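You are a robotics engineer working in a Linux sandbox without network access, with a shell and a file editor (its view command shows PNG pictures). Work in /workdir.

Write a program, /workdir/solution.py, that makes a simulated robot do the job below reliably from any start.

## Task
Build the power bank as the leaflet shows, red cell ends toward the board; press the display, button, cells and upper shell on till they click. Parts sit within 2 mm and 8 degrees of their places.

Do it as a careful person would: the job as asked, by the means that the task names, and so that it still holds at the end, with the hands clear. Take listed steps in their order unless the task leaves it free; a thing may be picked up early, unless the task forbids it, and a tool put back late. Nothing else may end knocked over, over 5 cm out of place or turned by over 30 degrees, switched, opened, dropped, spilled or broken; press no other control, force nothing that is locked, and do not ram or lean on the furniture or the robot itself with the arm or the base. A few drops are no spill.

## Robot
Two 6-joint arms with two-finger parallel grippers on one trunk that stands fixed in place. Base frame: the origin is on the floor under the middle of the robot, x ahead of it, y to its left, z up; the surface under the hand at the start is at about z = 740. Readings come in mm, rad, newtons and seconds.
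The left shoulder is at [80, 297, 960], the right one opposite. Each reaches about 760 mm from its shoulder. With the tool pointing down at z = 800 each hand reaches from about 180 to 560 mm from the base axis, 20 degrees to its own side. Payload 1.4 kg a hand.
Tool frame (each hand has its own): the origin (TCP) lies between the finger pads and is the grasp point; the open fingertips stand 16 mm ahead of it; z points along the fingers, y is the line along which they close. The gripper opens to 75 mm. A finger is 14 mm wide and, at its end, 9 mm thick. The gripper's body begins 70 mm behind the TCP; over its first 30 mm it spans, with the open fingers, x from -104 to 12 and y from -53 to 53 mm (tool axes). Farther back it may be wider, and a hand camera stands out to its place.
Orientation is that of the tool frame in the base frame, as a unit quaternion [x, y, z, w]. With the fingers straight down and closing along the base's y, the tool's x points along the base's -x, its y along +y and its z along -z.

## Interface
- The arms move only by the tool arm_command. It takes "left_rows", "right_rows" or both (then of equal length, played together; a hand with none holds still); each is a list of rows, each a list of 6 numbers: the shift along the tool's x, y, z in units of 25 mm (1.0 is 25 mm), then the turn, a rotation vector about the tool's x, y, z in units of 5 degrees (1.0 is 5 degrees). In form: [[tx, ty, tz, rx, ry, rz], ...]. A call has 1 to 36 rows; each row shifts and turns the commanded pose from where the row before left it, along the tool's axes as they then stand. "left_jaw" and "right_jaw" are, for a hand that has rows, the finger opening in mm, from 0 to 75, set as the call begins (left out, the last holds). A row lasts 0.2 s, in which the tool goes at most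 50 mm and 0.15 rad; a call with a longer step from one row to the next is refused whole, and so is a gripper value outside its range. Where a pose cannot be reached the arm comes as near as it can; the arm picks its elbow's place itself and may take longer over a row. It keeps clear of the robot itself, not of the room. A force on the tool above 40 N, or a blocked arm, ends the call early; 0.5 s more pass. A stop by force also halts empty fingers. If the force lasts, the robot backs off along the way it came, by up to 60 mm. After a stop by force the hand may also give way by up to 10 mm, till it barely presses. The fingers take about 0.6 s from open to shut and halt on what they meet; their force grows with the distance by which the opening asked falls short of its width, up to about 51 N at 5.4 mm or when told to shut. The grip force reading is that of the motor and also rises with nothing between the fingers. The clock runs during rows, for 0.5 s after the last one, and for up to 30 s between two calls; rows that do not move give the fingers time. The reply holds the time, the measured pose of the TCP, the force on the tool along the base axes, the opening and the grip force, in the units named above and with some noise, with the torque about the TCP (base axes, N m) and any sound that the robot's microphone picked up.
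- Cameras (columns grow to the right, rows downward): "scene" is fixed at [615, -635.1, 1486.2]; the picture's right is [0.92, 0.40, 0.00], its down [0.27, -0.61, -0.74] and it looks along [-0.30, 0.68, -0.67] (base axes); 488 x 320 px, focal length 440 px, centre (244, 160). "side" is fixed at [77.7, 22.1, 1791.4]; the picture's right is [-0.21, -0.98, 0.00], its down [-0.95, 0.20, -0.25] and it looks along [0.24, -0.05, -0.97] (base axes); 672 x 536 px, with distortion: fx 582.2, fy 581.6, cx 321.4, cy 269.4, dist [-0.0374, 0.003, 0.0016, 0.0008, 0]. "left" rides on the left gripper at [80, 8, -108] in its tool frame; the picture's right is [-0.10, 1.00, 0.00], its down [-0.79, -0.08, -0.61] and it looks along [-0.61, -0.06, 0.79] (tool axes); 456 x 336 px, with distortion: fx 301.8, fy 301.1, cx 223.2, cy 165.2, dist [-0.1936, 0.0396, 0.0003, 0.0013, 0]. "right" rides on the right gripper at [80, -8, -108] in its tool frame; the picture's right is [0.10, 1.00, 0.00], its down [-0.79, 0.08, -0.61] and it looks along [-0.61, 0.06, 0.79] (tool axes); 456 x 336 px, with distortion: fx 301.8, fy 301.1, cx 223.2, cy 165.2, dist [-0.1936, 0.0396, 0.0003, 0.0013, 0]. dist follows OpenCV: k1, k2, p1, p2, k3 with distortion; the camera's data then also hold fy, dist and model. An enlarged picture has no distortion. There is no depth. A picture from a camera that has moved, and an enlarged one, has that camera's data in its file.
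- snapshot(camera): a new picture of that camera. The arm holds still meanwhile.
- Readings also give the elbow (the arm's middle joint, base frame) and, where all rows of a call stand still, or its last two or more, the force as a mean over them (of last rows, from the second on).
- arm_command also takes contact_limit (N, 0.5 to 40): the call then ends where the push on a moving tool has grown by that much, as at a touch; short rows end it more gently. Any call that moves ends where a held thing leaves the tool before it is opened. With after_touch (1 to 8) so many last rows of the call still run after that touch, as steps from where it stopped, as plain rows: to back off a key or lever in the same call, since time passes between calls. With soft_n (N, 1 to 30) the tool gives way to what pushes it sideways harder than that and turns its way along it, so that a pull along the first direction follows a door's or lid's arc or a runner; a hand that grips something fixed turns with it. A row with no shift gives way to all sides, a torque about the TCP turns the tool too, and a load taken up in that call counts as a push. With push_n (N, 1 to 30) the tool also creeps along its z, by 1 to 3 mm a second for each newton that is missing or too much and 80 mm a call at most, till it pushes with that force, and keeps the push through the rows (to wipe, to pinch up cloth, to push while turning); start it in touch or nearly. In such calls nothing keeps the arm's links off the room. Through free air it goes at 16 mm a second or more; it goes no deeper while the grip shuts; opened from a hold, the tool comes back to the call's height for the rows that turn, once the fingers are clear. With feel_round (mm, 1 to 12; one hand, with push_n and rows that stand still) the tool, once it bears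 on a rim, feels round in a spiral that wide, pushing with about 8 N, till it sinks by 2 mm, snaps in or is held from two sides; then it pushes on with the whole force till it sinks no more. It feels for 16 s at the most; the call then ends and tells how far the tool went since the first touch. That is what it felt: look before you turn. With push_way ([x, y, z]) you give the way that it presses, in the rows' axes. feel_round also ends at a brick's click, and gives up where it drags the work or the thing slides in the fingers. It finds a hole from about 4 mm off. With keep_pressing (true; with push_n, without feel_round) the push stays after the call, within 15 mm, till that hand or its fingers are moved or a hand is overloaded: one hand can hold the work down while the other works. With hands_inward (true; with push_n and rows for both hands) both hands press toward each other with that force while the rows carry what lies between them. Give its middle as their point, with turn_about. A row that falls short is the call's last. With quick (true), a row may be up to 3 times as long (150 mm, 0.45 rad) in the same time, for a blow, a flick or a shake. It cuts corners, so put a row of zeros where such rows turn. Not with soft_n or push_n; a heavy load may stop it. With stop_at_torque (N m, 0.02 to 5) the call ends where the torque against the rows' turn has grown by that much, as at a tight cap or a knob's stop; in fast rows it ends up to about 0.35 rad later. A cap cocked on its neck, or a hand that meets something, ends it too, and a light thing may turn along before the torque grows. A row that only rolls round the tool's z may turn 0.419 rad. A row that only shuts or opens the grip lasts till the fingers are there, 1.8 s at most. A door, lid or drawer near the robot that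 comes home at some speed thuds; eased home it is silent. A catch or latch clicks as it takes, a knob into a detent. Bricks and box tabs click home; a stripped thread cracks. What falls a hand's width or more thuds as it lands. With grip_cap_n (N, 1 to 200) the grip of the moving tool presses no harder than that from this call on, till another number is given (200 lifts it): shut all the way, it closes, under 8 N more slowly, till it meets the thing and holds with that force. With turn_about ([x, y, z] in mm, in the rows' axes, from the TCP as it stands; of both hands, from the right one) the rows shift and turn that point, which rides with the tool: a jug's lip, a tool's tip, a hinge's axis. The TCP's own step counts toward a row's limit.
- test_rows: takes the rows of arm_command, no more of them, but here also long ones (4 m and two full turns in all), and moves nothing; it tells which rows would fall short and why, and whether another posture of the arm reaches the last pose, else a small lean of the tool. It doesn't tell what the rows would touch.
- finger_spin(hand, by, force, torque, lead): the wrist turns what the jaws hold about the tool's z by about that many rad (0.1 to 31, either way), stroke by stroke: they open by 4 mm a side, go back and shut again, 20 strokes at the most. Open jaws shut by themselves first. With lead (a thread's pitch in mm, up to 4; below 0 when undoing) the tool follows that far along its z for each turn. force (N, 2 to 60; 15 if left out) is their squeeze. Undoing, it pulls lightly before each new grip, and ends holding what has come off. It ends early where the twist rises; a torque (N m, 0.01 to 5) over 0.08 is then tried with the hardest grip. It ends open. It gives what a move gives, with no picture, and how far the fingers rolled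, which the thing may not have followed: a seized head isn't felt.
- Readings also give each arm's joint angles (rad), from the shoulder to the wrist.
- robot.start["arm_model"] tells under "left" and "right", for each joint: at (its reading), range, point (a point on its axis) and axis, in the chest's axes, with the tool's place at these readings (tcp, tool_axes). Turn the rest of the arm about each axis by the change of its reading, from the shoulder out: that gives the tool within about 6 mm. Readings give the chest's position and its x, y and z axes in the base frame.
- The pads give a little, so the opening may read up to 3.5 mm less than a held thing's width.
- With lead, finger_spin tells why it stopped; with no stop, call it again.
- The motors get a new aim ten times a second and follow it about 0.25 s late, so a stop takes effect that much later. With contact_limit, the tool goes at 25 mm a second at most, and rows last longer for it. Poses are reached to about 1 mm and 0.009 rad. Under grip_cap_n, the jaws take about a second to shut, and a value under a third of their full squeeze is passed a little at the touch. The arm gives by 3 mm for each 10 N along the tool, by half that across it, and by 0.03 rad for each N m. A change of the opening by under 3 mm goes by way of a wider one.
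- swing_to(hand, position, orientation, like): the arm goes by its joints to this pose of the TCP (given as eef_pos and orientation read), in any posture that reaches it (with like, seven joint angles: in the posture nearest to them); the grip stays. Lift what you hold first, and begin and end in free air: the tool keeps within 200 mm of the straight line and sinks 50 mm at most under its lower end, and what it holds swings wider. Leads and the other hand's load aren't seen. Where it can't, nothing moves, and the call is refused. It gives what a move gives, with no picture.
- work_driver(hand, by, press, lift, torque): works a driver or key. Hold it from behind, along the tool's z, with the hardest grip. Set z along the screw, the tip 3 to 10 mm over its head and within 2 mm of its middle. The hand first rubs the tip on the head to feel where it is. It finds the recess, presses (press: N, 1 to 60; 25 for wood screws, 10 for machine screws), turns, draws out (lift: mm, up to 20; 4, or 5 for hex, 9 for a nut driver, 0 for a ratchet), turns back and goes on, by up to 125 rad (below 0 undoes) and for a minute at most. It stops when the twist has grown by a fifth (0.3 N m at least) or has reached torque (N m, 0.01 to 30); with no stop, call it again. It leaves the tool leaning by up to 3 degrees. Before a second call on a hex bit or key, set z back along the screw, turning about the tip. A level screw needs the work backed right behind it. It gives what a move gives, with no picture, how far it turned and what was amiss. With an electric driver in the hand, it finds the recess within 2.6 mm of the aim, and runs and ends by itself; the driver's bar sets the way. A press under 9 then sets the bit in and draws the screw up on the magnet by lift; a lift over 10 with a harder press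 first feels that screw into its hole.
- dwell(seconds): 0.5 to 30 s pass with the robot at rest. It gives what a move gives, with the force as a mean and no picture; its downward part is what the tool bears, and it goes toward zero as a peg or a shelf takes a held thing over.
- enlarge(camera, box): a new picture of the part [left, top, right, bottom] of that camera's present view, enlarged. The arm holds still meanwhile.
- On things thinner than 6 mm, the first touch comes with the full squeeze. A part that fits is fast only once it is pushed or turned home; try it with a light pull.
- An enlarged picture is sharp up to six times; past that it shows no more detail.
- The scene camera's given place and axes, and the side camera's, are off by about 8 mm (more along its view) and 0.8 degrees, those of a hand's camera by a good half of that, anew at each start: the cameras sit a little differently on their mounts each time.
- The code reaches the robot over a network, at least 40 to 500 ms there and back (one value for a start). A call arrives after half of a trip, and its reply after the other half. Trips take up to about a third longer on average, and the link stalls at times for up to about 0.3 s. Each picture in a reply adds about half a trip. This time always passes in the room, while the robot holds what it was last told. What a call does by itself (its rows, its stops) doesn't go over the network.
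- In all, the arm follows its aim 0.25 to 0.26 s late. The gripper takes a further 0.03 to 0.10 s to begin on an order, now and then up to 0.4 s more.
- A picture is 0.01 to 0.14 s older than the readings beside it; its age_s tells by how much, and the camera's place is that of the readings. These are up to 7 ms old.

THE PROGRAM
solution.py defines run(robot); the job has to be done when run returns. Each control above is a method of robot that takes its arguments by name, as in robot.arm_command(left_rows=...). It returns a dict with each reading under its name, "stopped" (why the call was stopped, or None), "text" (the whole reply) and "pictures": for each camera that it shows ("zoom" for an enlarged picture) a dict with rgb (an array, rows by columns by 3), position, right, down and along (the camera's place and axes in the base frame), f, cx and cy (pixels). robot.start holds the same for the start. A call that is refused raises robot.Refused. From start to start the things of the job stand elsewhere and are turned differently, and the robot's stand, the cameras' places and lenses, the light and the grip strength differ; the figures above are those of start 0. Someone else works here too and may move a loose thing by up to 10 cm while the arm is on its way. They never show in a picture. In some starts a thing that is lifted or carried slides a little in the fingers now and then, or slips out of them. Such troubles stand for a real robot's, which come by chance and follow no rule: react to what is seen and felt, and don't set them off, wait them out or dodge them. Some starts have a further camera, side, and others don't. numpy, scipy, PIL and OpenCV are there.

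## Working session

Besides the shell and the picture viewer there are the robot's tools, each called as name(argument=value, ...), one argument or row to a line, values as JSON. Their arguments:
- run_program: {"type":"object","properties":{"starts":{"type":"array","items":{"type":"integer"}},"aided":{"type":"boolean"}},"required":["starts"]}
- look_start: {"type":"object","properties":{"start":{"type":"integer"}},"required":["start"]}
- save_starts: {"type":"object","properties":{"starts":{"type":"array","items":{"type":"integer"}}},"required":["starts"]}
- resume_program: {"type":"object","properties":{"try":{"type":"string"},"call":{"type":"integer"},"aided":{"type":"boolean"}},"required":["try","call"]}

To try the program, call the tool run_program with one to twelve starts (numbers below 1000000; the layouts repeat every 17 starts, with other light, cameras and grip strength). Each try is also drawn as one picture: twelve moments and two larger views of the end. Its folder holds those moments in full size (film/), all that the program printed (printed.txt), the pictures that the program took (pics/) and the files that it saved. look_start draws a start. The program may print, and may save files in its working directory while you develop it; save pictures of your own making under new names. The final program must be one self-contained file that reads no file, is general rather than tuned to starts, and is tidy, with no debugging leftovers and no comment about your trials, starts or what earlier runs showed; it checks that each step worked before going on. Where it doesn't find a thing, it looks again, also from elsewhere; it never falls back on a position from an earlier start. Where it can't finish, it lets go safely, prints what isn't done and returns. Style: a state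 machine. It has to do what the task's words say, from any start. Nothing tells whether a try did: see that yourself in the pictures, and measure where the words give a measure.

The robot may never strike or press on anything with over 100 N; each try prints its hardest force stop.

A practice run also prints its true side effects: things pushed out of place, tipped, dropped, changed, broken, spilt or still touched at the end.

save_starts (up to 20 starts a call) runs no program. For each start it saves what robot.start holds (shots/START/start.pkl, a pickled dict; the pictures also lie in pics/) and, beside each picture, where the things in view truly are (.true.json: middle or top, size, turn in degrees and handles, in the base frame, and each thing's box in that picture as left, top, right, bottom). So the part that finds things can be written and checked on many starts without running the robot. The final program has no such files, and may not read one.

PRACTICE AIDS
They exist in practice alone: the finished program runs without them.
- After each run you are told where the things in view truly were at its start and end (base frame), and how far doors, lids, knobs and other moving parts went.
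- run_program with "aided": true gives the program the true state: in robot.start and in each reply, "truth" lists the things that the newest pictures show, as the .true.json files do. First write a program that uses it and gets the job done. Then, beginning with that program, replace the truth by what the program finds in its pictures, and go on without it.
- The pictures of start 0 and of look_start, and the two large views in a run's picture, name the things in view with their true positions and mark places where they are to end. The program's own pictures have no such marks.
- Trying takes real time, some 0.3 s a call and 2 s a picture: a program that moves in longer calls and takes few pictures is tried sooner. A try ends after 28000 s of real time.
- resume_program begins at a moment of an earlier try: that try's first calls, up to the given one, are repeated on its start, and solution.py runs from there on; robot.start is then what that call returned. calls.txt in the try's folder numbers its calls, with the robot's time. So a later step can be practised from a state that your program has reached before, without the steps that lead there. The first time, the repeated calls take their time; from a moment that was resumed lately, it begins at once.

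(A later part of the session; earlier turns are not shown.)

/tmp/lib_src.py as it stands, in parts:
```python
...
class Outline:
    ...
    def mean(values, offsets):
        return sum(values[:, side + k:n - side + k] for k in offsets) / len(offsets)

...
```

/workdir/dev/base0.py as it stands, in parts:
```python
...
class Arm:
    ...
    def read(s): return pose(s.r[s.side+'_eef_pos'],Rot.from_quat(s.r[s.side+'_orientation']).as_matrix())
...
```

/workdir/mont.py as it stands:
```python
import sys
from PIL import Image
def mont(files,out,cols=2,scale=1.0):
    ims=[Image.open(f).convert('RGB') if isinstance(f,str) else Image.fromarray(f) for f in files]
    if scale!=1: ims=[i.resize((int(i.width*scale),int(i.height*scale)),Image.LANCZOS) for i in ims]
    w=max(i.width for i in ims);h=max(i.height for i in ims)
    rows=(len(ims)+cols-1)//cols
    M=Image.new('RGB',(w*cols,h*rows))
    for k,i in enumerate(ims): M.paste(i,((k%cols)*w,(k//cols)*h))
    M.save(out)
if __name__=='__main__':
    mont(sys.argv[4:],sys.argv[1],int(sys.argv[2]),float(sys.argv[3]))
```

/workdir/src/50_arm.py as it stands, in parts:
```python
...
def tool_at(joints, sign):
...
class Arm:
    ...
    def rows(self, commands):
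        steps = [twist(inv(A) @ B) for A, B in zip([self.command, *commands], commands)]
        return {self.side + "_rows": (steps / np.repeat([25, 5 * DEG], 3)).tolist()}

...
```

run_program(
  starts=[14,3,9,2],
)

```text
start 14: the program ran to its end; ended at 2279 s after 1161 calls; force stops 0; side effects: none; picture: runs/018_start14/film.png
truly, at the start (base frame, mm): white lower shell middle [277.0, 0.0, 747.0], turned -75.0 degrees; black contact bar middle [465.0, -266.0, 748.0], turned 173.0 degrees; yellow torch module middle [327.0, -134.0, 748.0], turned -68.0 degrees; green charger board middle [457.0, -31.0, 747.0], turned -139.0 degrees; blue charge display middle [324.0, -251.0, 747.0], turned 149.0 degrees; red button cap middle [470.0, 275.0, 748.0], turned -52.0 degrees; purple cell middle [510.0, 177.0, 752.0], turned 91.0 degrees; purple cell middle [462.0, -115.0, 752.0], turned 168.0 degrees; purple cell middle [534.0, 236.0, 752.0], turned -2.0 degrees; purple cell middle [414.0, 328.0, 749.0], turned 106.0 degrees; grey upper shell middle [306.0, 238.0, 748.0], turned 67.0 degrees; red banana plug middle [430.0, -378.0, 745.0], turned -90.0 degrees; red test lead middle [320.0, -410.0, 743.0]; leaflet middle [691.0, 32.0, 873.0], turned -90.0 degrees
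truly, at the end (base frame, mm): white lower shell middle [276.0, -1.0, 747.0], turned -76.0 degrees; black contact bar middle [273.0, 8.0, 750.0], turned 104.0 degrees; yellow torch module middle [255.0, 82.0, 751.0], turned -76.0 degrees; green charger board middle [294.0, -75.0, 749.0], turned -77.0 degrees; blue charge display middle [285.0, -70.0, 754.0], turned 103.0 degrees; red button cap middle [305.0, -65.0, 757.0], turned -132.0 degrees; purple cell middle [254.0, 40.0, 752.0], turned -76.0 degrees; purple cell middle [279.0, -182.0, 749.0], turned 179.0 degrees; purple cell middle [534.0, 236.0, 752.0], turned -2.0 degrees; purple cell middle [414.0, 328.0, 749.0], turned 106.0 degrees; grey upper shell middle [306.0, 238.0, 748.0], turned 67.0 degrees; red test lead middle [320.0, -410.0, 743.0]; red banana plug middle [430.0, -378.0, 745.0], turned -90.0 degrees; red banana plug middle [430.0, -442.0, 745.0], turned -90.0 degrees; black banana plug middle [430.0, -508.0, 745.0], turned -90.0 degrees
Not done, as the cell did not go in. Still to be fitted: cell, cell, cell, upper shell.

start 3: the program ran to its end; ended at 3626 s after 1694 calls; force stops 0; side effects: none; picture: runs/018_start3/film.png
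truly, at the start (base frame, mm): white lower shell middle [306.0, 31.0, 747.0], turned 90.0 degrees; black contact bar middle [277.0, -243.0, 748.0], turned -81.0 degrees; yellow torch module middle [456.0, -238.0, 748.0], turned -101.0 degrees; green charger board middle [243.0, 76.0, 744.0], turned -87.0 degrees; blue charge display middle [273.0, -109.0, 747.0], turned -74.0 degrees; red button cap middle [391.0, -38.0, 751.0], turned -22.0 degrees; purple cell middle [247.0, 182.0, 749.0], turned 37.0 degrees; purple cell middle [447.0, 66.0, 752.0], turned -70.0 degrees; purple cell middle [465.0, -42.0, 752.0], turned 19.0 degrees; purple cell middle [536.0, 234.0, 752.0], turned 93.0 degrees; grey upper shell middle [331.0, 304.0, 748.0], turned 93.0 degrees; red banana plug middle [429.0, -378.0, 745.0], turned -90.0 degrees; red test lead middle [320.0, -410.0, 743.0]; red banana plug middle [429.0, -442.0, 745.0], turned -90.0 degrees; leaflet middle [706.0, 80.0, 873.0], turned -86.0 degrees
truly, at the end (base frame, mm): white lower shell middle [308.0, 30.0, 747.0], turned 91.0 degrees; black contact bar middle [308.0, 20.0, 750.0], turned -89.0 degrees; yellow torch module middle [310.0, -56.0, 751.0], turned 91.0 degrees; green charger board middle [306.0, 106.0, 749.0], turned 91.0 degrees; blue charge display middle [313.0, 99.0, 754.0], turned -89.0 degrees; red button cap middle [293.0, 99.0, 757.0], turned 35.0 degrees; purple cell middle [244.0, 186.0, 749.0], turned 33.0 degrees; purple cell middle [288.0, -199.0, 749.0], turned 121.0 degrees; purple cell middle [320.0, -15.0, 752.0], turned 91.0 degrees; purple cell middle [278.0, 168.0, 749.0], turned -179.0 degrees; grey upper shell middle [331.0, 304.0, 748.0], turned 93.0 degrees; red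 test lead middle [320.0, -410.0, 743.0]; red banana plug middle [429.0, -378.0, 745.0], turned -90.0 degrees; red banana plug middle [429.0, -442.0, 745.0], turned -90.0 degrees; black banana plug middle [430.0, -508.0, 745.0], turned -90.0 degrees
Not done, as the cell did not go in. Still to be fitted: cell, cell, cell, upper shell.

start 9: the program ran to its end; ended at 1784 s after 826 calls; force stops 0; side effects: none; picture: runs/018_start9/film.png
truly, at the start (base frame, mm): white lower shell middle [300.0, 45.0, 747.0], turned 121.0 degrees; black contact bar middle [502.0, -288.0, 748.0], turned -160.0 degrees; yellow torch module middle [498.0, 103.0, 751.0], turned -92.0 degrees; green charger board middle [446.0, -47.0, 747.0], turned -14.0 degrees; blue charge display middle [511.0, 207.0, 750.0], turned -73.0 degrees; red button cap middle [424.0, -312.0, 748.0], turned -39.0 degrees; purple cell middle [449.0, -118.0, 752.0], turned 21.0 degrees; purple cell middle [483.0, 49.0, 752.0], turned 68.0 degrees; purple cell middle [239.0, 251.0, 749.0], turned -140.0 degrees; purple cell middle [473.0, 144.0, 752.0], turned 32.0 degrees; grey upper shell middle [337.0, 312.0, 748.0], turned -89.0 degrees; red test lead middle [320.0, -410.0, 743.0]; red banana plug middle [429.0, -378.0, 745.0], turned -90.0 degrees; red banana plug middle [429.0, -442.0, 745.0], turned -90.0 degrees; black banana plug middle [430.0, -508.0, 745.0], turned -90.0 degrees
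truly, at the end (base frame, mm): white lower shell middle [304.0, 49.0, 747.0], turned 120.0 degrees; black contact bar middle [309.0, 41.0, 750.0], turned 120.0 degrees; yellow torch module middle [347.0, -25.0, 751.0], turned 120.0 degrees; green charger board middle [266.0, 115.0, 749.0], turned 120.0 degrees; blue charge display middle [275.0, 112.0, 754.0], turned -60.0 degrees; red button cap middle [258.0, 102.0, 757.0], turned 70.0 degrees; purple cell middle [317.0, 4.0, 752.0], turned 120.0 degrees; purple cell middle [301.0, 77.0, 752.0], turned 120.0 degrees; purple cell middle [337.0, 15.0, 752.0], turned 120.0 degrees; purple cell middle [282.0, 66.0, 752.0], turned 120.0 degrees; grey upper shell middle [304.0, 49.0, 755.0], turned 120.0 degrees; red test lead middle [320.0, -410.0, 743.0]; red banana plug middle [429.0, -378.0, 745.0], turned -90.0 degrees; red banana plug middle [429.0, -442.0, 745.0], turned -90.0 degrees; black banana plug middle [430.0, -508.0, 745.0], turned -90.0 degrees
Interrupted: the right arm was stopped: out of reach
The power bank is built.

start 2: the program ran to its end; ended at 3638 s after 1629 calls; force stops 0; side effects: none; picture: runs/018_start2/film.png
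truly, at the start (base frame, mm): white lower shell middle [315.0, 25.0, 747.0], turned -90.0 degrees; black contact bar middle [371.0, -212.0, 748.0], turned -145.0 degrees; yellow torch module middle [345.0, -143.0, 748.0], turned 169.0 degrees; green charger board middle [487.0, -149.0, 747.0], turned 101.0 degrees; blue charge display middle [509.0, 67.0, 750.0], turned -28.0 degrees; red button cap middle [574.0, -143.0, 748.0], turned 50.0 degrees; purple cell middle [388.0, 109.0, 752.0], turned 2.0 degrees; purple cell middle [486.0, -68.0, 752.0], turned -109.0 degrees; purple cell middle [361.0, -18.0, 749.0], turned -110.0 degrees; purple cell middle [264.0, -138.0, 749.0], turned -56.0 degrees; grey upper shell middle [284.0, 285.0, 748.0], turned -68.0 degrees; black banana plug middle [430.0, -508.0, 745.0], turned -90.0 degrees; red banana plug middle [429.0, -442.0, 745.0], turned -90.0 degrees; red test lead middle [320.0, -410.0, 743.0]; red banana plug middle [429.0, -378.0, 745.0], turned -90.0 degrees; wiring chart middle [774.0, -610.0, 873.0], turned -90.0 degrees
truly, at the end (base frame, mm): white lower shell middle [318.0, 27.0, 747.0], turned -89.0 degrees; black contact bar middle [318.0, 36.0, 750.0], turned -88.0 degrees; yellow torch module middle [316.0, 112.0, 751.0], turned -89.0 degrees; green charger board middle [320.0, -49.0, 749.0], turned -88.0 degrees; blue charge display middle [312.0, -42.0, 754.0], turned 91.0 degrees; red button cap middle [332.0, -42.0, 757.0], turned 49.0 degrees; purple cell middle [306.0, 72.0, 752.0], turned -88.0 degrees; purple cell middle [328.0, 72.0, 752.0], turned -89.0 degrees; purple cell middle [330.0, 0.0, 752.0], turned -89.0 degrees; purple cell middle [308.0, 0.0, 752.0], turned -89.0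 degrees; grey upper shell middle [318.0, 27.0, 755.0], turned -88.0 degrees; red test lead middle [320.0, -410.0, 743.0]; red banana plug middle [429.0, -378.0, 745.0], turned -90.0 degrees; red banana plug middle [429.0, -442.0, 745.0], turned -90.0 degrees; black banana plug middle [430.0, -508.0, 745.0], turned -90.0 degrees
The power bank is built.
```

```bash
cd /workdir; cat > dev/n.sh <<'EOF'
#!/bin/bash
# n.sh run from to : notes without the detail lines
grep -v "  see\|  rec\|THING" /workdir/runs/$1/notes.txt | awk -v a=${2:-0} -v b=${3:-99999} '$1>=a && $1<=b' | cut -c1-${4:-150}
EOF
chmod +x dev/n.sh; for s in 9 2 14 3; do echo == $s; dev/n.sh 018_start$s | grep "MOVE\|INSPECT\|real" | cut -c1-90 | head -42; done
```

```text
== 9
95 MOVE torch left 3 True 3.37
138 INSPECT torch 0.40 [-0.5 0.2 -0.3 | -0.2 0.4 0.5] False
138 MOVE contact bar right 2 True 3.59
163 MOVE contact bar left 0 True 2.00
169 MOVE contact bar left 0 True 2.01
197 MOVE contact bar left 0 True 2.00
244 INSPECT contact bar 0.50 [0.3 0.0 -0.5 | 0.3 0.5 0.0] False
244 MOVE board right 0 True 2.00
284 MOVE board left 1 True 2.00
320 INSPECT board 0.31 [0.2 -0.2 0.6 | -0.2 -0.6 0.2] False
320 MOVE display left 3 True 2.37
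355 INSPECT display 0.24 [-0.1 -0.3 0.1 | -0.8 1.0 0.5] True
355 MOVE button right 0 True 2.00
396 INSPECT button 0.35 [0.0 0.1 1.2 | -0.8 -0.3 0.0] True
396 MOVE cell left 1 True 2.00
438 INSPECT cell 1.73 [1.5 -0.8 0.2 | 0.0 -1.4 -0.4] False
447 INSPECT cell 1.44 [-2.0 0.0 -4.2 | 0.0 2.3 0.2] True
447 MOVE cell right 0 True 2.00
507 INSPECT cell 0.56 [0.9 -0.2 -2.1 | 0.0 -0.5 -0.1] False
517 INSPECT cell 0.72 [-0.5 -0.1 -0.2 | 0.0 -0.6 -0.2] True
517 MOVE cell left 1 True 2.49
547 MOVE cell left 1 True 2.00
580 INSPECT cell 0.66 [-0.5 -0.2 -0.7 | 0.0 -0.7 0.6] False
590 INSPECT cell 0.46 [-0.2 -0.0 -0.7 | 0.0 -0.4 0.5] True
590 MOVE cell left 0 False 6.00
619 MOVE cell left 1 True 2.00
735 MOVE cell left 1 True 2.00
779 INSPECT cell 2.03 [-1.6 -0.5 -5.0 | 0.0 -1.1 0.1] True
779 MOVE upper shell left 1 True 2.00
824 INSPECT upper shell 0.00 [306.6 33.5 741.3 | 0.1 0.2 115.8] True
826 real time 1417.30
== 2
95 MOVE torch right 3 True 2.97
126 INSPECT torch 0.35 [-0.3 -0.3 -0.3 | -0.0 0.3 0.0] False
126 MOVE contact bar right 1 True 2.00
155 INSPECT contact bar 0.28 [0.1 0.4 -0.5 | -0.3 0.1 -0.1] False
155 MOVE board right 1 True 2.00
191 INSPECT board 0.84 [-0.5 -0.2 0.3 | -0.1 -0.6 -0.3] False
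191 MOVE display left 1 True 2.87
216 MOVE display right 3 True 2.30
274 INSPECT display 1.43 [-1.1 -0.0 0.9 | -0.2 1.8 -0.8] False
285 INSPECT display 0.91 [-0.7 0.4 0.2 | 0.8 1.5 -1.3] True
285 MOVE button right 6 False 6.54
298 MOVE button right 47 False 6.54
310 MOVE button right 4 False 6.56
336 MOVE button right 1 True 2.00
370 INSPECT button 0.64 [-0.5 -0.7 0.5 | 0.7 1.0 0.0] True
370 MOVE cell left 0 True 2.01
401 MOVE cell left 0 True 2.00
429 MOVE cell left 0 True 2.00
455 INSPECT cell 1.28 [-0.5 0.3 -1.0 | 0.0 -1.6 0.1] False
464 INSPECT cell 1.00 [-0.3 0.4 -0.9 | 0.0 -1.9 0.2] True
464 MOVE cell right 1 True 2.16
490 MOVE cell right 1 True 2.00
634 MOVE cell right 1 True 2.00
705 INSPECT cell 1.53 [-0.1 -1.0 -1.4 | 0.0 0.9 -0.3] False
719 INSPECT cell 0.19 [-0.7 -0.1 -1.1 | 0.0 0.5 -0.1] True
719 MOVE cell right 6 False 6.54
751 MOVE cell right 1 True 2.00
805 INSPECT cell 2.02 [-1.9 -0.0 -5.2 | 0.0 0.0 -0.0] False
816 INSPECT cell 0.97 [-0.4 -0.4 -1.9 | 0.0 0.7 -0.6] True
816 MOVE cell left 0 True 11.50
831 MOVE cell right 1 True 2.50
933 MOVE cell right 1 True 2.00
1009 MOVE cell right 1 True 2.00
1105 MOVE cell right 1 True 2.00
1129 MOVE cell right 1 True 2.00
1205 MOVE cell right 1 True 2.00
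1303 MOVE cell right 1 True 2.00
1388 MOVE cell right 1 True 2.00
1500 MOVE cell right 1 True 2.00
1564 INSPECT cell 1.17 [0.4 -0.3 -1.0 | 0.0 0.6 0.1] False
1578 INSPECT cell 0.80 [-0.7 0.2 -2.1 | 0.0 1.2 0.2] True
1578 MOVE upper shell left 0 True 2.00
== 14
72 MOVE torch right 1 True 2.00
128 INSPECT torch 0.58 [0.1 0.5 0.5 | 1.1 0.3 -0.3] False
128 MOVE contact bar right 1 True 2.00
152 MOVE contact bar right 1 True 2.00
155 MOVE contact bar right 1 True 2.00
181 INSPECT contact bar 0.52 [0.2 0.2 -0.2 | -1.0 0.4 -0.3] False
181 MOVE board left 0 True 2.00
214 INSPECT board 0.64 [-0.1 -0.6 -0.1 | 0.1 0.8 -0.1] False
214 MOVE display right 1 True 2.00
256 INSPECT display 0.32 [0.2 0.5 -1.2 | 0.0 -0.5 -0.1] True
256 MOVE button left 1 True 2.00
299 INSPECT button 0.28 [0.2 -0.4 0.4 | -0.1 -0.3 0.0] True
299 MOVE cell left 0 True 2.04
326 MOVE cell left 0 True 2.00
369 INSPECT cell 1.27 [2.2 0.1 -4.7 | 0.0 -2.4 0.3] False
379 INSPECT cell 0.74 [0.8 -0.0 -2.0 | 0.0 0.8 0.2] True
379 MOVE cell right 1 True 2.15
405 MOVE cell right 1 True 2.00
510 MOVE cell right 1 True 2.00
627 MOVE cell right 1 True 2.00
732 MOVE cell right 1 True 2.00
816 MOVE cell right 1 True 2.00
837 MOVE cell right 1 True 2.00
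858 MOVE cell right 1 True 2.00
879 MOVE cell right 1 True 2.00
900 MOVE cell right 1 True 2.00
924 MOVE cell right 1 True 2.00
947 MOVE cell right 1 True 2.00
968 MOVE cell right 1 True 2.00
989 MOVE cell right 1 True 2.00
1011 MOVE cell right 1 True 2.00
1032 MOVE cell right 1 True 2.00
1053 MOVE cell right 1 True 2.00
1074 MOVE cell right 1 True 2.00
1095 MOVE cell right 1 True 2.00
1116 MOVE cell right 1 True 2.00
1137 MOVE cell right 1 True 2.00
1161 real time 1857.64
== 3
64 MOVE torch right 2 True 2.35
97 INSPECT torch 0.55 [0.6 -0.4 -0.5 | -0.2 -0.4 -0.4] False
97 MOVE contact bar right 0 True 2.00
104 MOVE contact bar right 2 True 2.30
110 MOVE contact bar right 2 True 2.30
131 MOVE contact bar left 0 True 2.00
137 MOVE contact bar left 3 True 2.31
176 INSPECT contact bar 0.63 [-0.3 0.1 -1.5 | 0.1 0.4 0.0] False
176 MOVE board left 0 False 6.00
198 MOVE board left 1 True 2.00
236 INSPECT board 0.56 [-0.2 -0.3 0.5 | -0.1 0.3 -0.1] False
236 MOVE display left 0 True 2.00
286 INSPECT display 1.06 [-0.4 -0.7 -0.1 | 1.5 -0.5 -0.1] False
298 INSPECT display 0.96 [-0.6 -0.6 -0.6 | 1.4 -0.7 -0.1] True
298 MOVE button right 0 True 2.00
336 INSPECT button 0.78 [-0.3 1.2 0.8 | 0.7 0.2 0.0] True
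336 MOVE cell right 0 True 2.00
371 INSPECT cell 0.63 [0.4 0.4 -1.1 | 0.0 0.9 0.2] False
382 INSPECT cell 0.77 [1.0 -0.1 -1.4 | 0.0 1.5 0.2] True
382 MOVE cell left 1 True 2.41
485 MOVE cell left 1 True 2.00
513 MOVE cell left 1 True 2.00
608 MOVE cell left 1 True 2.01
622 MOVE cell right 0 True 2.85
678 MOVE cell right 0 True 2.00
798 MOVE cell right 0 True 2.00
901 MOVE cell right 0 True 2.00
1015 MOVE cell right 0 True 2.00
1124 MOVE cell right 0 True 2.00
1243 MOVE cell right 0 True 2.00
1334 MOVE cell right 0 True 2.00
1413 MOVE cell right 0 True 2.00
1507 MOVE cell right 0 True 2.00
1533 MOVE cell right 0 True 2.00
1545 MOVE cell left 1 True 3.50
1573 MOVE cell right 0 True 3.50
1598 MOVE cell right 0 True 3.50
1619 MOVE cell right 0 True 3.50
1642 MOVE cell right 0 True 3.50
1666 MOVE cell right 0 True 3.50
1694 real time 2877.83
```

```bash
cd /workdir && dev/n.sh 018_start14 299 520 130; echo; dev/n.sh 018_start14 816 840
```

```text
299 INSPECT button 0.28 [0.2 -0.4 0.4 | -0.1 -0.3 0.0] True
299 MOVE cell left 0 True 2.04
304 align 0 1.82 [1.1 -1.4 -9.5 | -0.2 0.2 0.2]
306 align 1 0.57 [0.5 0.1 1.1 | -0.3 0.2 0.1]
309 at grip [0.5 0.0 1.2 | -0.3 0.2 0.0]
310 width 17.50
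312 in hand [-0.6, 0.1, -2.7] [-0.1, 0.3, -0.0]
316 in hand [-0.7, 0.1, -2.5] [-0.2, 0.2, -0.1]
326 set aside [0.7 -4.1 0.0 | -0.0 -0.0 0.3]
326 MOVE cell left 0 True 2.00
331 align 0 1.51 [0.0 -1.5 -0.5 | 0.2 0.4 0.1]
333 align 1 1.92 [1.0 1.5 -0.4 | -0.6 0.2 -0.2]
335 align 2 1.03 [-0.8 0.5 -1.7 | -0.2 -0.2 -0.0]
339 at grip [-0.9 1.1 2.3 | -0.2 -0.3 -0.0]
340 width 17.50
342 in hand [0.9, 0.0, -2.4] [-0.0, 0.4, -0.2]
347 in hand [1.1, 0.1, -2.6] [-0.1, 0.5, -0.3]
348 in hand [1.0, 0.1, -2.4] [-0.1, 0.1, -0.3]
353 in hand [1.0, 0.1, -2.4] [-0.2, 0.1, -0.3]
354 align 0 5.34 [-5.2 1.1 0.9 | -0.1 0.1 -0.2]
356 in hand [0.9, 0.1, -2.2] [-0.2, -0.1, -0.3]
357 align 1 1.11 [0.1 -0.9 0.1 | -0.2 -0.3 -0.3]
359 in hand [0.8, 0.1, -2.1] [-0.3, -0.2, -0.3]
360 align 2 1.25 [-1.0 0.3 -0.5 | -0.3 -0.3 -0.0]
362 in hand [0.8, 0.1, -2.1] [-0.3, -0.3, -0.3]
363 align 3 0.60 [0.2 0.4 0.2 | -0.3 0.1 -0.1]
365 down 0.06 [0.2 0.3 5.1 | 0.3 0.0 0.0] 1.80 False
369 INSPECT cell 1.27 [2.2 0.1 -4.7 | 0.0 -2.4 0.3] False
371 align 0 0.34 [-0.0 0.3 -1.5 | 0.0 0.1 0.2]
375 REPLY None ['heard: snap']
376 fingertips [-1.0 0.0 -0.5 | 0.2 -0.0 0.2] True
379 INSPECT cell 0.74 [0.8 -0.0 -2.0 | 0.0 0.8 0.2] True
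379 MOVE cell right 1 True 2.15
386 align 0 2.84 [-1.5 -2.4 -1.2 | 0.0 0.3 0.6]
388 align 1 1.21 [0.5 -1.0 2.6 | 0.2 0.0 0.0]
392 at grip [0.7 0.0 0.6 | 0.2 0.0 0.0]
393 width 17.40
395 in hand [1.0, 0.0, -2.7] [0.0, -0.5, 0.1]
398 in hand [1.1, 0.1, -2.5] [0.1, -0.7, 0.0]
405 set aside [2.6 0.5 -0.0 | 0.0 0.0 -0.1]
405 MOVE cell right 1 True 2.00
410 align 0 0.98 [0.7 0.7 -0.5 | 0.0 0.1 -0.5]
413 at grip [-1.0 0.6 -0.1 | -0.1 -0.1 -0.3]
414 width 17.50
416 in hand [1.1, 0.1, -0.0] [0.1, -0.6, 0.2]
421 in hand [1.2, 0.0, 0.2] [0.0, -0.7, 0.3]
422 align 0 1.06 [0.7 -0.7 1.3 | -0.1 -0.1 -0.1]
424 in hand [1.2, 0.1, 0.2] [0.0, -0.7, 0.4]
425 align 1 2.27 [-1.8 -0.9 -0.7 | 0.2 -0.3 0.2]
427 in hand [1.3, 0.1, 0.4] [0.0, -0.7, 0.4]
428 align 2 0.90 [-0.6 -0.5 -0.5 | 0.2 0.0 -0.2]
430 in hand [1.3, 0.1, 0.4] [0.0, -0.7, 0.4]
431 align 3 0.90 [-0.7 0.4 0.2 | 0.1 0.1 0.2]
433 in hand [1.3, 0.1, 0.4] [0.0, -0.7, 0.4]
434 align 4 1.34 [-1.3 -0.3 -0.2 | 0.1 0.1 -0.1]
436 in hand [1.4, 0.1, 0.5] [0.0, -0.7, 0.5]
437 align 5 0.79 [-0.8 -0.1 1.0 | -0.0 0.4 -0.2]
439 down 5.65 [-2.0 1.3 10.7 | 0.3 -0.1 0.1] 5.20 False
442 in hand [1.4, 0.1, 0.5] [-0.0, -0.6, 0.5]
443 align 0 1.95 [-1.7 0.6 -0.3 | 0.0 -0.3 0.1]
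445 in hand [1.4, 0.1, 0.5] [-0.0, -0.7, 0.5]
446 align 1 0.61 [0.2 -0.5 1.1 | -0.0 0.2 -0.1]
448 down 4.52 [-0.9 1.4 9.5 | 0.1 0.0 0.1] 4.80 False
451 in hand [1.4, 0.1, 0.5] [0.0, -0.7, 0.5]
452 align 0 1.55 [1.0 0.7 2.7 | -0.5 0.4 -0.1]
454 in hand [1.4, 0.1, 0.5] [-0.0, -0.7, 0.5]
455 align 1 1.35 [-1.2 -0.2 -1.2 | 0.4 -0.2 0.0]
457 in hand [1.4, 0.1, 0.5] [-0.0, -0.7, 0.5]
458 align 2 0.96 [-0.9 0.2 -0.9 | 0.1 0.1 -0.0]
460 in hand [1.4, 0.1, 0.5] [-0.0, -0.7, 0.5]
461 align 3 1.19 [-1.0 -0.4 -0.7 | 0.1 -0.2 -0.1]
463 in hand [1.4, 0.1, 0.5] [-0.0, -0.7, 0.5]
464 align 4 1.08 [0.7 0.2 1.3 | -0.3 0.5 0.2]
466 in hand [1.4, 0.1, 0.5] [-0.1, -0.7, 0.5]
467 align 5 1.75 [-1.6 -0.6 2.1 | -0.1 -0.1 -0.0]
469 in hand [1.4, 0.1, 0.5] [-0.1, -0.7, 0.5]
470 align 6 2.64 [-2.4 -0.8 -1.5 | -0.1 -0.2 0.2]
472 in hand [1.4, 0.1, 0.6] [-0.1, -0.7, 0.5]
473 align 7 1.62 [-1.1 -1.1 -1.1 | 0.1 0.2 0.1]
475 in hand [1.4, 0.1, 0.6] [-0.1, -0.7, 0.5]
476 align 8 1.10 [-0.8 -0.7 0.3 | -0.0 0.1 -0.0]
478 down 4.57 [0.3 0.5 9.6 | -0.1 -0.0 -0.0] 6.00 False
481 in hand [1.4, 0.1, 0.6] [-0.1, -0.7, 0.5]
482 align 0 1.19 [-1.2 0.2 0.2 | -0.1 0.2 0.1]
484 in hand [1.4, 0.1, 0.6] [-0.1, -0.7, 0.5]
485 align 1 0.17 [-0.2 0.0 2.2 | -0.0 -0.0 0.1]
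487 down 4.32 [-1.1 0.4 9.3 | 0.2 0.2 -0.1] 5.50 False
490 in hand [1.4, 0.1, 0.6] [-0.1, -0.7, 0.5]
491 align 0 0.94 [0.7 0.6 0.3 | -0.0 0.1 -0.1]
493 in hand [1.4, 0.1, 0.6] [-0.1, -0.7, 0.5]
494 align 1 2.78 [-2.6 -0.0 -2.2 | 0.1 -0.4 -0.1]
496 in hand [1.4, 0.1, 0.6] [-0.1, -0.7, 0.5]
497 align 2 0.52 [-0.1 0.4 1.4 | -0.3 0.2 -0.0]
499 down 5.59 [-1.8 0.4 10.6 | -0.1 0.1 -0.0] 5.70 False
503 in hand [1.4, 0.1, 0.6] [-0.1, -0.7, 0.5]
510 set aside [10.8 -3.8 -0.0 | 0.0 0.0 0.1]
510 MOVE cell right 1 True 2.00
515 align 0 0.66 [0.6 -0.2 -1.3 | -0.2 0.3 0.0]
518 at grip [0.8 0.2 -0.6 | -0.2 0.1 -0.1]
519 width 17.90

816 set aside [-3.0 2.0 -0.0 | -0.0 0.0 0.8]
816 MOVE cell right 1 True 2.00
821 align 0 0.71 [0.3 0.6 -0.2 | -0.1 0.3 0.1]
824 at grip [0.2 1.1 -0.1 | 0.0 0.5 -0.0]
825 width 17.70
827 in hand [0.9, 0.0, -0.6] [0.0, -1.0, -0.0]
830 in hand [1.1, 0.0, -0.4] [0.0, -1.2, -0.1]
837 set aside [4.0 -1.0 -0.0 | 0.0 0.0 0.1]
837 MOVE cell right 1 True 2.00
```

```bash
cd /workdir && for s in 9 2 14 3; do echo == $s; dev/n.sh 018_start$s | awk '/MOVE cell/{c=1} /MOVE upper/{c=0} !c' | grep "MOVE\|down\|pressed\|fingertips\|UNSEEN\|REPLY\|set aside\|width" | grep -v "heard: snap" | cut -c1-100 | awk '{printf "%s; ", $0} /MOVE/{} END{print ""}' | sed 's/; \([0-9]* MOVE\)/\n\1/g'; done
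```

```text
== 9
95 MOVE torch left 3 True 3.37; 108 width 27.10; 125 down 7.29 [-3.5 -0.6 8.8 | 0.1 0.4 -0.1] 6.00 False; 134 down 0.57 [0.2 -0.4 2.1 | -0.3 0.1 0.3] 1.60 False
138 MOVE contact bar right 2 True 3.59; 149 width 39.70; 163 set aside [1.2 1.2 0.0 | -0.0 -0.0 0.6]
163 MOVE contact bar left 0 True 2.00
169 MOVE contact bar left 0 True 2.01; 180 width 3.80; 197 set aside [-3.4 -0.0 -0.0 | -0.0 0.0 0.3]
197 MOVE contact bar left 0 True 2.00; 206 width 4.00; 240 down 0.50 [-1.3 -1.5 2.0 | -0.1 0.4 -0.1] 1.70 False
244 MOVE board right 0 True 2.00; 260 width 13.20; 263 REPLY None ['right hand would fall short: row 31 (row 31: the arm would meet the other arm; shor; 264 REPLY None ['right hand would fall short: row 31 (row 31: the arm would meet the other arm; shor; 265 REPLY None ['right hand would fall short: row 30, 31 (row 30: the arm would meet the other arm; ; 266 REPLY None ['right hand would fall short: row 31 (row 31: the arm would meet the other arm; shor; 270 REPLY None ['right hand out of reach, approached as far as the arm can: row 1 (row 1: the arm wo; 271 REPLY None ['right hand out of reach, approached as far as the arm can: row 1 (row 1: the arm wo; 284 set aside [2.8 1.9 0.1 | -0.0 0.1 0.1]
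284 MOVE board left 1 True 2.00; 300 width 13.00; 316 down 1.60 [-0.9 -0.7 2.6 | -0.2 0.2 -0.1] 7.00 False
320 MOVE display left 3 True 2.37; 329 width 21.00; 347 down 1.98 [-1.0 -0.2 2.0 | 0.0 0.2 -0.2] 7.00 False; 351 pressed [-1.4 -0.1 -0.3 | 0.0 0.2 -0.3] True
355 MOVE button right 0 True 2.00; 369 width 7.70; 389 down 0.78 [0.7 -1.0 0.8 | -0.1 -0.1 -0.2] 2.00 False; 392 pressed [0.2 -0.8 -0.1 | -0.1 0.0 -0.2] True
779 MOVE upper shell left 1 True 2.00; 793 width 48.20; 819 down 0.27 [0.0 -0.4 0.3 | -0.0 0.0 -0.1] 3.20 False; 821 pressed [0.0 -1.2 -1.3 | -0.0 0.0 0.0] True; 
== 2
73 UNSEEN torch 0.00 0 [0.0 0.0 0.0 | 0.0 0.0 0.0]
95 MOVE torch right 3 True 2.97; 106 width 27.00; 122 down 0.30 [-1.0 -1.0 1.8 | -0.1 -0.1 -0.0] 3.40 False
126 MOVE contact bar right 1 True 2.00; 138 width 4.10; 151 down -0.68 [-0.4 0.2 0.8 | -0.0 -0.2 0.1] 2.40 False
155 MOVE board right 1 True 2.00; 170 width 13.30; 187 down 1.90 [-0.6 0.3 2.9 | 0.0 -0.2 -0.2] 6.10 False
191 MOVE display left 1 True 2.87; 202 width 10.00; 216 set aside [0.1 0.8 0.0 | -0.0 -0.0 -0.5]
216 MOVE display right 3 True 2.30; 227 width 21.30; 244 down 2.90 [-1.0 1.8 2.9 | 0.1 -0.0 -0.3] 5.50 False; 250 pressed [-1.9 1.7 3.3 | 0.2 0.0 -0.2] False; 266 down 1.02 [-0.9 1.4 1.0 | 0.1 -0.2 0.1] 6.90 False; 270 pressed [-0.5 1.9 1.1 | 0.2 -0.3 0.1] False; 282 fingertips [-0.4 -1.4 -0.4 | 0.1 -0.3 0.1] True
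285 MOVE button right 6 False 6.54; 295 width 17.90
298 MOVE button right 47 False 6.54; 307 width 17.70
310 MOVE button right 4 False 6.56; 320 width 8.10; 336 set aside [-1.4 -2.6 -0.0 | -0.0 -0.0 -0.1]
336 MOVE button right 1 True 2.00; 347 width 7.70; 363 down 0.19 [-0.3 0.3 0.2 | 0.2 0.1 0.3] 2.50 False; 366 pressed [-0.2 -0.5 -0.9 | 0.1 -0.0 0.3] True
1578 MOVE upper shell left 0 True 2.00; 1583 UNSEEN upper shell 0.00 0 [0.0 0.0 -0.0 | 0.0 0.0 0.0]
1590 MOVE upper shell left 0 True 2.00; 1603 width 48.30; 1620 down 0.57 [0.2 -0.6 0.6 | -0.2 -0.0 0.1] 1.60 False; 1624 pressed [-0.0 0.6 -0.7 | -0.0 -0.1 0.2] True; 
== 14
72 MOVE torch right 1 True 2.00; 85 width 7.70; 101 down 7.27 [-2.1 2.1 8.8 | 0.3 0.4 -0.2] 6.50 False; 124 down 1.79 [-1.0 2.0 3.3 | 0.2 0.1 -0.2] 4.00 False
128 MOVE contact bar right 1 True 2.00; 140 width 4.10; 152 set aside [-0.1 -0.4 -0.1 | 0.0 0.0 0.2]
152 MOVE contact bar right 1 True 2.00
155 MOVE contact bar right 1 True 2.00; 164 width 4.10; 177 down 0.70 [-0.0 1.0 2.2 | 0.2 -0.0 0.1] 2.00 False
181 MOVE board left 0 True 2.00; 197 width 12.80; 210 down 0.64 [0.3 -0.6 1.6 | -0.1 -0.1 -0.0] 3.70 False
214 MOVE display right 1 True 2.00; 229 width 10.10; 248 down 0.36 [0.4 0.4 0.4 | -0.1 -0.1 -0.0] 3.40 False; 252 pressed [0.1 -0.3 -0.2 | -0.2 -0.1 0.1] True
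256 MOVE button left 1 True 2.00; 271 width 7.40; 293 down -0.28 [-0.1 -0.1 -0.3 | -0.0 -0.1 -0.1] 3.10 False; 295 pressed [-1.0 0.3 -0.6 | -0.1 0.1 -0.0] True; 
== 3
64 MOVE torch right 2 True 2.35; 73 width 27.20; 93 down -0.50 [-0.2 0.4 1.0 | -0.1 0.1 -0.2] 2.80 False
97 MOVE contact bar right 0 True 2.00; 104 UNSEEN contact bar 0.00 0 [-0.0 0.0 -0.0 | -0.0 -0.0 0.0]
104 MOVE contact bar right 2 True 2.30; 107 UNSEEN contact bar 0.00 0 [0.0 -0.0 0.0 | -0.0 -0.0 -0.0]
110 MOVE contact bar right 2 True 2.30; 119 width 39.90; 131 set aside [-2.3 -0.9 -0.0 | -0.0 -0.1 0.1]
131 MOVE contact bar left 0 True 2.00
137 MOVE contact bar left 3 True 2.31; 150 width 39.60; 172 down 0.40 [0.3 -0.9 1.9 | -0.1 0.1 0.1] 2.50 False
176 MOVE board left 0 False 6.00; 185 width 13.00; 198 set aside [-0.3 1.4 0.0 | 0.0 -0.0 -0.7]
198 MOVE board left 1 True 2.00; 209 width 13.00; 232 down 0.66 [-0.4 -0.3 1.6 | -0.2 -0.1 0.2] 5.30 False
236 MOVE display left 0 True 2.00; 250 width 10.30; 275 down -0.03 [0.6 -0.3 -0.0 | -0.1 -0.0 0.1] 2.30 False; 282 pressed [0.9 0.1 -0.5 | 0.1 0.0 0.2] False; 295 fingertips [-1.0 -0.4 0.5 | 0.1 -0.4 -0.0] True
298 MOVE button right 0 True 2.00; 311 width 7.50; 330 down -0.38 [0.4 1.1 -0.4 | 0.2 0.1 0.1] 2.90 False; 332 pressed [-0.1 0.2 0.0 | 0.1 0.0 -0.0] True; 
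```

```bash
cd /workdir && dev/n.sh 018_start9 95 240 130 | grep -v "^[0-9]* in hand" | head -50; grep "in hand" runs/018_start9/notes.txt | awk '$1>149 && $1<200' | head -5; grep "in hand" runs/018_start14/notes.txt | awk '$1>140 && $1<150'; grep "in hand" runs/018_start3/notes.txt | awk '$1>119 && $1<130';  grep "in hand" runs/018_start2/notes.txt | awk '$1>200 && $1<210'
```

```text
95 MOVE torch left 3 True 3.37
102 align 0 2.13 [-0.7 2.0 2.3 | 0.2 -0.3 0.0]
104 align 1 0.51 [-0.3 -0.4 0.0 | -0.0 -0.0 0.1]
107 at grip [0.2 -1.0 0.7 | -0.3 0.0 0.1]
108 width 27.10
117 align 0 4.64 [-0.9 -4.3 2.6 | 0.2 -0.4 -0.2]
120 align 1 0.98 [0.7 -0.2 1.5 | 0.0 0.4 -0.2]
123 align 2 0.29 [-0.2 -0.1 -0.0 | 0.2 0.2 0.0]
125 down 7.29 [-3.5 -0.6 8.8 | 0.1 0.4 -0.1] 6.00 False
129 align 0 1.54 [-1.2 0.6 -0.7 | 0.0 -0.3 0.3]
132 align 1 0.34 [-0.1 -0.2 1.5 | -0.1 -0.0 -0.3]
134 down 0.57 [0.2 -0.4 2.1 | -0.3 0.1 0.3] 1.60 False
138 INSPECT torch 0.40 [-0.5 0.2 -0.3 | -0.2 0.4 0.5] False
138 MOVE contact bar right 2 True 3.59
145 align 0 0.82 [0.6 -0.2 -1.3 | -0.4 0.7 0.3]
148 at grip [1.1 -0.4 0.8 | -0.4 0.6 0.4]
149 width 39.70
163 set aside [1.2 1.2 0.0 | -0.0 -0.0 0.6]
163 MOVE contact bar left 0 True 2.00
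169 MOVE contact bar left 0 True 2.01
174 align 0 5.08 [-4.5 2.5 -4.4 | -0.5 -0.1 0.9]
176 align 1 1.19 [-1.2 0.2 -0.8 | -0.1 -0.0 0.2]
179 at grip [-0.4 -0.5 0.1 | -0.1 -0.2 0.1]
180 width 3.80
197 set aside [-3.4 -0.0 -0.0 | -0.0 0.0 0.3]
197 MOVE contact bar left 0 True 2.00
202 align 0 0.14 [-0.1 -0.2 0.3 | -0.3 0.3 -0.1]
205 at grip [-0.2 1.2 0.5 | -0.3 0.3 -0.1]
206 width 4.00
214 align 0 2.85 [0.2 2.6 6.0 | -0.1 -0.1 0.4]
217 align 1 0.87 [0.5 0.7 0.5 | 0.0 -0.3 0.2]
220 align 2 1.19 [0.5 0.8 0.8 | -0.2 0.1 0.3]
223 align 3 1.99 [0.9 1.5 0.3 | -0.3 0.2 0.1]
226 align 4 1.37 [-1.2 0.5 -0.4 | -0.0 -0.1 -0.0]
229 align 5 1.14 [-0.9 0.5 0.3 | 0.1 -0.2 -0.1]
232 align 6 1.45 [-0.1 1.4 0.7 | -0.0 -0.0 0.0]
235 align 7 3.05 [0.4 2.8 1.2 | -0.4 0.1 -0.0]
238 align 8 1.27 [-1.0 -0.4 -1.2 | 0.5 -0.2 0.2]
240 down 0.50 [-1.3 -1.5 2.0 | -0.1 0.4 -0.1] 1.70 False
151 in hand [-2.3, -0.1, -3.3] [0.6, -0.7, -0.1]
155 in hand [-2.3, -0.1, -3.3] [0.7, -0.7, -0.1]
182 in hand [0.1, 0.2, -3.3] [0.2, 0.0, -0.1]
186 in hand [0.1, 0.1, -3.4] [0.2, -0.2, 0.0]
142 in hand [0.0, -0.3, -3.1] [0.1, -0.4, 0.1]
145 in hand [0.0, -0.6, -3.0] [0.0, -1.0, 0.1]
121 in hand [0.7, -0.0, -2.6] [0.0, 0.2, -0.1]
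124 in hand [0.8, -0.0, -2.6] [-0.0, -0.4, -0.1]
204 in hand [0.0, -0.9, -3.4] [0.4, -0.0, -0.1]
207 in hand [0.0, -1.0, -3.2] [0.4, -0.2, -0.1]
```

```bash
cd /workdir && cat > dev/t7.py <<'EOF'
exec(open('dev/lib.py').read())
import re
for d in sorted(glob.glob('runs/'+sys.argv[1])):
    start,R=pickle.load(open(d+'/replies.pkl','rb'));L=open(d+'/notes.txt').read().split('\n');n=0
    for i,l in enumerate(L):
        if ' at grip' in l and n<9:
            n+=1;c=int(l.split()[0]);k=R[c][1];side='left' if 'left_rows' in k else 'right'
            z=[tool_at(np.array([-s*a[0],a[1],a[3],a[4],s*(math.pi/2-a[5]),-s*a[6]]),s)[:3,3] for s in [1 if side=='left' else -1] for a in [R[j][2][side+'_joint angles'] for j in (c-1,c)]]
            nxt=[m for m in L[i+1:i+6] if '  see' in m or 'in hand' in m][:2]
            print(d[-2:],c,l.split('grip')[1].split('|')[0],'moved',(z[1]-z[0]).round(1),' '.join(m.split(' ',1)[1].split('|')[0].split('] [')[0] for m in nxt))
EOF
python3 dev/t7.py '018*'
```

```text
14 84  [0.1 -0.4 0.7  moved [-0.7 -0.4 -0.3]   see torch 1.00 49 [-0.1 -0.6 -0.1  in hand [0.0, -0.4, -1.0
14 139  [0.1 -0.4 1.5  moved [-0.9  0.7 -1.3]   see contact bar 0.72 21 [-0.1 1.3 0.2  in hand [0.0, -0.3, -3.1
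14 163  [0.5 -0.0 0.3  moved [-2.1  0.7 -1.7]   see contact bar 0.68 23 [-0.1 -0.4 -0.4  in hand [0.0, -0.7, -1.5
14 196  [1.6 -0.4 0.7  moved [0.8 0.7 0. ]   see board 0.82 220 [-2.3 0.0 -0.1  in hand [-0.4, -0.0, -0.3
14 228  [-1.4 -0.0 -0.4  moved [-1.  -0.4 -1.2]   see display 0.90 82 [-0.1 -0.3 -0.3  in hand [0.0, 0.9, -0.5
14 270  [0.6 -0.7 -0.4  moved [-0.5 -0.  -1. ]   see button 1.00 34 [-0.0 -0.7 -0.3  in hand [0.0, 0.1, -0.5
14 309  [0.5 0.0 1.2  moved [ 0.8  0.8 -0.8]   see cell 0.84 79 [0.8 -0.2 0.7  in hand [-0.6, 0.1, -2.7
14 339  [-0.9 1.1 2.3  moved [0. 0. 0.]   see cell 0.79 73 [0.0 -0.0 0.1  in hand [0.9, 0.0, -2.4
14 392  [0.7 0.0 0.6  moved [-0.1 -0.  -3. ]   see cell 0.91 70 [-0.3 -0.0 -1.2  in hand [1.0, 0.0, -2.7
t2 105  [0.5 -0.7 0.8  moved [-0.4 -0.7 -1. ]   see torch 1.00 110 [0.7 -0.1 -0.0  in hand [0.1, 0.1, -1.6
t2 137  [-0.3 0.1 -0.3  moved [-1.4 -0.2 -2.2]   see contact bar 0.92 45 [-0.2 0.2 -0.4  in hand [0.1, -0.6, -1.7
t2 169  [1.1 -1.0 2.1  moved [1.6 0.4 0.7]   see board 0.67 118 [0.6 -0.0 0.0  in hand [0.8, 0.0, -1.6
t2 201  [-1.0 0.1 1.8  moved [ 1.3  0.3 -1.5]   see display 0.86 69 [-0.1 1.0 0.1  in hand [0.0, -0.9, -3.4
t2 226  [0.9 -0.9 1.3  moved [-0.3  0.3  0.1]   see display 0.75 97 [-0.1 -0.1 0.7  in hand [1.4, 0.1, -1.6
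t2 295  [3.2 -0.9 -6.2  moved [3.  2.1 1. ]   see button 0.98 48 [-1.2 -0.1 -0.1    see button 0.93 51 [-0.5 -0.4 -0.8 
t2 307  [5.5 -1.3 -7.0  moved [0.3 0.2 1. ]   see button 1.00 53 [-0.0 -0.8 -1.3    see button 1.00 61 [-0.5 -0.7 -1.8 
t2 319  [1.4 0.5 -0.4  moved [-1.  -0.4 -2.7]   see button 1.00 31 [-0.8 -0.1 -0.6  in hand [-0.1, 0.0, -1.3
t2 346  [-0.2 -0.1 -0.2  moved [ 1.1  0.4 -0.2]   see button 1.00 35 [-0.0 1.2 0.6  in hand [0.0, 0.1, -0.5
t3 72  [-0.1 -0.5 -0.8  moved [0.5 0.4 0.1]   see torch 1.00 185 [-0.4 0.2 -0.1  in hand [-0.0, -0.0, 0.9
t3 118  [-1.4 -0.8 0.1  moved [-1.  -0.1 -1.7]   see contact bar 0.73 141 [0.5 0.1 0.9  in hand [0.7, -0.0, -2.6
t3 149  [-1.1 -1.0 -0.4  moved [-0.4  0.3 -2. ]   see contact bar 0.73 142 [0.5 0.1 0.6  in hand [-0.7, -0.1, -2.0
t3 184  [0.4 0.3 0.2  moved [ 0.3  0.5 -1. ]   see board 0.84 218 [-1.1 0.0 0.5  in hand [0.1, -0.0, -1.4
t3 208  [1.0 -0.3 -0.3  moved [ 0.3  0.1 -0.1]   see board 0.99 171 [0.5 -0.2 0.8  in hand [0.4, 0.1, -0.2
t3 249  [0.7 -0.9 0.7  moved [ 0.7  0.6 -0.4]   see display 0.89 75 [0.1 -1.1 0.5  in hand [-0.0, 1.0, -1.6
t3 310  [0.4 0.5 0.5  moved [-0.2 -0.2 -1. ]   see button 1.00 32 [0.0 0.4 -0.0  in hand [-0.0, 0.0, -1.6
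t3 350  [-1.7 0.1 2.1  moved [ 0.1 -0.1 -0. ]   see cell 0.67 66 [0.4 0.0 -0.6  in hand [1.5, -0.0, -1.7
t3 394  [-0.1 0.6 -0.2  moved [-0.5  1.7 -2. ]   see cell 0.94 77 [1.3 0.0 -0.8  in hand [0.4, -0.0, -1.0
t9 107  [0.2 -1.0 0.7  moved [ 1.  -0.3  0.2]   see torch 1.00 114 [0.5 -0.3 0.2  in hand [0.2, 0.1, -0.5
t9 148  [1.1 -0.4 0.8  moved [-1.5  0.3 -2.1]   see contact bar 0.71 135 [-0.2 0.1 0.4  in hand [-2.3, -0.1, -3.3
t9 179  [-0.4 -0.5 0.1  moved [-1.9  1.1 -2.7]   see contact bar 0.87 40 [-0.1 -0.4 0.6  in hand [0.1, 0.2, -3.3
t9 205  [-0.2 1.2 0.5  moved [ 0.2 -0.  -0. ]   see contact bar 0.69 35 [-0.1 -0.0 -0.6  in hand [0.0, -0.3, -0.1
t9 259  [0.2 -0.4 -0.0  moved [ 0.8  0.6 -0. ]   see board 0.81 212 [0.0 0.0 -0.4  in hand [0.4, 0.0, 0.2
t9 299  [-0.3 -1.3 0.1  moved [ 0.9 -0.6 -0. ]   see board 0.98 172 [-0.6 -0.1 0.4  in hand [-0.9, 0.1, -0.4
t9 328  [-0.5 0.7 0.4  moved [-0.7  0.2 -2. ]   see display 0.82 107 [-0.4 0.0 -1.3  in hand [0.1, 0.0, -1.3
t9 368  [-1.1 0.2 0.3  moved [-0.4  0.1 -0.7]   see button 1.00 34 [0.0 -0.2 0.1  in hand [-0.0, -0.8, -0.9
t9 408  [0.5 -0.4 -0.7  moved [-1.5  0.1 -1.1]   see cell 0.95 75 [-0.3 -0.0 -0.7  in hand [2.0, 0.0, -0.1
```

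```bash
cd /workdir && cat > dev/t8.py <<'EOF'
exec(open('dev/lib.py').read())
from collections import defaultdict
D=defaultdict(list)
def fk(r,side):
    s=1 if side=='left' else -1;a=r[side+'_joint angles'];q=np.array([-s*a[0],a[1],a[3],a[4],s*(math.pi/2-a[5]),-s*a[6]]);return q,tool_at(q,s)
for d in sorted(glob.glob('runs/'+sys.argv[1])):
    start,R=pickle.load(open(d+'/replies.pkl','rb'));last={}
    for i,(n,k,r) in enumerate(R):
        if n!='arm_command': continue
        side='left' if 'left_rows' in k else 'right';rows=np.array(k[side+'_rows']);q,T=fk(r,side)
        tag='shut' if k.get(side+'_jaw')==0 else 'jaw' if len(rows)==1 and side+'_jaw' in k else 'settle' if len(rows)>=26 and abs(rows[1:,5]).max()>.1 and abs(rows[1:,:3]).max()<.6 and rows[0,2]<-.3 else 'down' if rows[:,2].sum()>0 and abs(rows[:,:3]).max()<.15 else 'other'
        if side in last:
            t0,q0,T0,r0=last[side];dd=T0[:3,:3].T@(T[:3,3]-T0[:3,3])
            D[t0,tag].append(np.r_[dd,(q-q0)*1000,rows[:,:3].sum(0)*25,r['time_s']-r0['time_s']])
        last[side]=(tag,q,T,r)
for k in (('settle','jaw'),('down','shut'),('down','jaw'),('settle','settle'),('settle','down'),('jaw','down'),('down','down')):
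    v=np.array(D[k])
    if len(v): print(k,len(v),'\n  mean',v.mean(0).round(1),'\n  sd  ',v.std(0).round(1),' err mean',(v[:,:3]-v[:,9:12]).mean(0).round(1),'sd',(v[:,:3]-v[:,9:12]).std(0).round(1))
EOF
python3 dev/t8.py '018*'
```

```text
('settle', 'jaw') 60 
  mean [ 0.1  0.2  0.7  0.   1.2  1.7 -2.7  0.   0.1  0.   0.   0.   1.7] 
  sd   [0.6 0.8 0.9 1.3 2.  3.6 4.6 1.  0.6 0.  0.  0.  0.3]  err mean [0.1 0.2 0.7] sd [0.6 0.8 0.9]
('down', 'shut') 97 
  mean [ 0.3 -0.   1.2 -0.   2.1  2.5 -3.9 -0.2 -0.4  0.   0.   0.   1.6] 
  sd   [0.7 0.8 1.  1.3 2.8 4.1 4.4 1.5 1.6 0.  0.  0.  0.2]  err mean [ 0.3 -0.   1.2] sd [0.7 0.8 1. ]
('down', 'jaw') 92 
  mean [ 0.2 -0.   0.4  0.2  1.5  0.1 -0.5  0.3 -0.1  0.   0.   0.   1.3] 
  sd   [0.6 0.9 1.4 1.6 3.7 4.2 6.7 1.7 1.3 0.  0.  0.  0.4]  err mean [ 0.2 -0.   0.4] sd [0.6 0.9 1.4]
('settle', 'settle') 431 
  mean [-0.  -0.2 -0.1  0.1 -0.8  0.6  0.1 -0.2 -3.5 -0.6 -0.2  0.6  7.4] 
  sd   [ 1.5  2.5  2.3 11.9 12.5 12.1 11.2  3.9 64.4  0.9  2.2  2.1  0.4]  err mean [ 0.5  0.1 -0.7] sd [1.1 1.1 1.2]
('settle', 'down') 153 
  mean [ -0.3  -0.1  12.4   0.3  24.6  11.9 -38.2   0.    0.5   0.2  -0.1  14.3   3.9] 
  sd   [1.1 1.  2.4 1.2 6.5 5.3 7.9 0.4 0.9 0.9 0.7 2.3 0.5]  err mean [-0.5 -0.1 -1.9] sd [0.7 0.8 1.2]
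('jaw', 'down') 102 
  mean [ -0.8   0.1  11.5  -0.1  31.3   9.3 -42.8   0.    0.1  -0.5   0.1  12.9   2.3] 
  sd   [ 1.4  1.3  3.5  1.2 16.2  6.9 17.   0.4  0.9  1.5  1.1  3.1  0.3]  err mean [-0.3  0.  -1.3] sd [0.8 1.1 1.4]
('down', 'down') 513 
  mean [-0.  -0.   1.5 -0.   3.7  1.1 -4.9 -0.   0.  -0.   0.   3.2  1.5] 
  sd   [0.5 0.5 1.6 1.1 4.4 2.1 5.4 0.6 0.6 0.3 0.2 1.2 0.2]  err mean [-0.  -0.  -1.7] sd [0.5 0.5 1.7]
```

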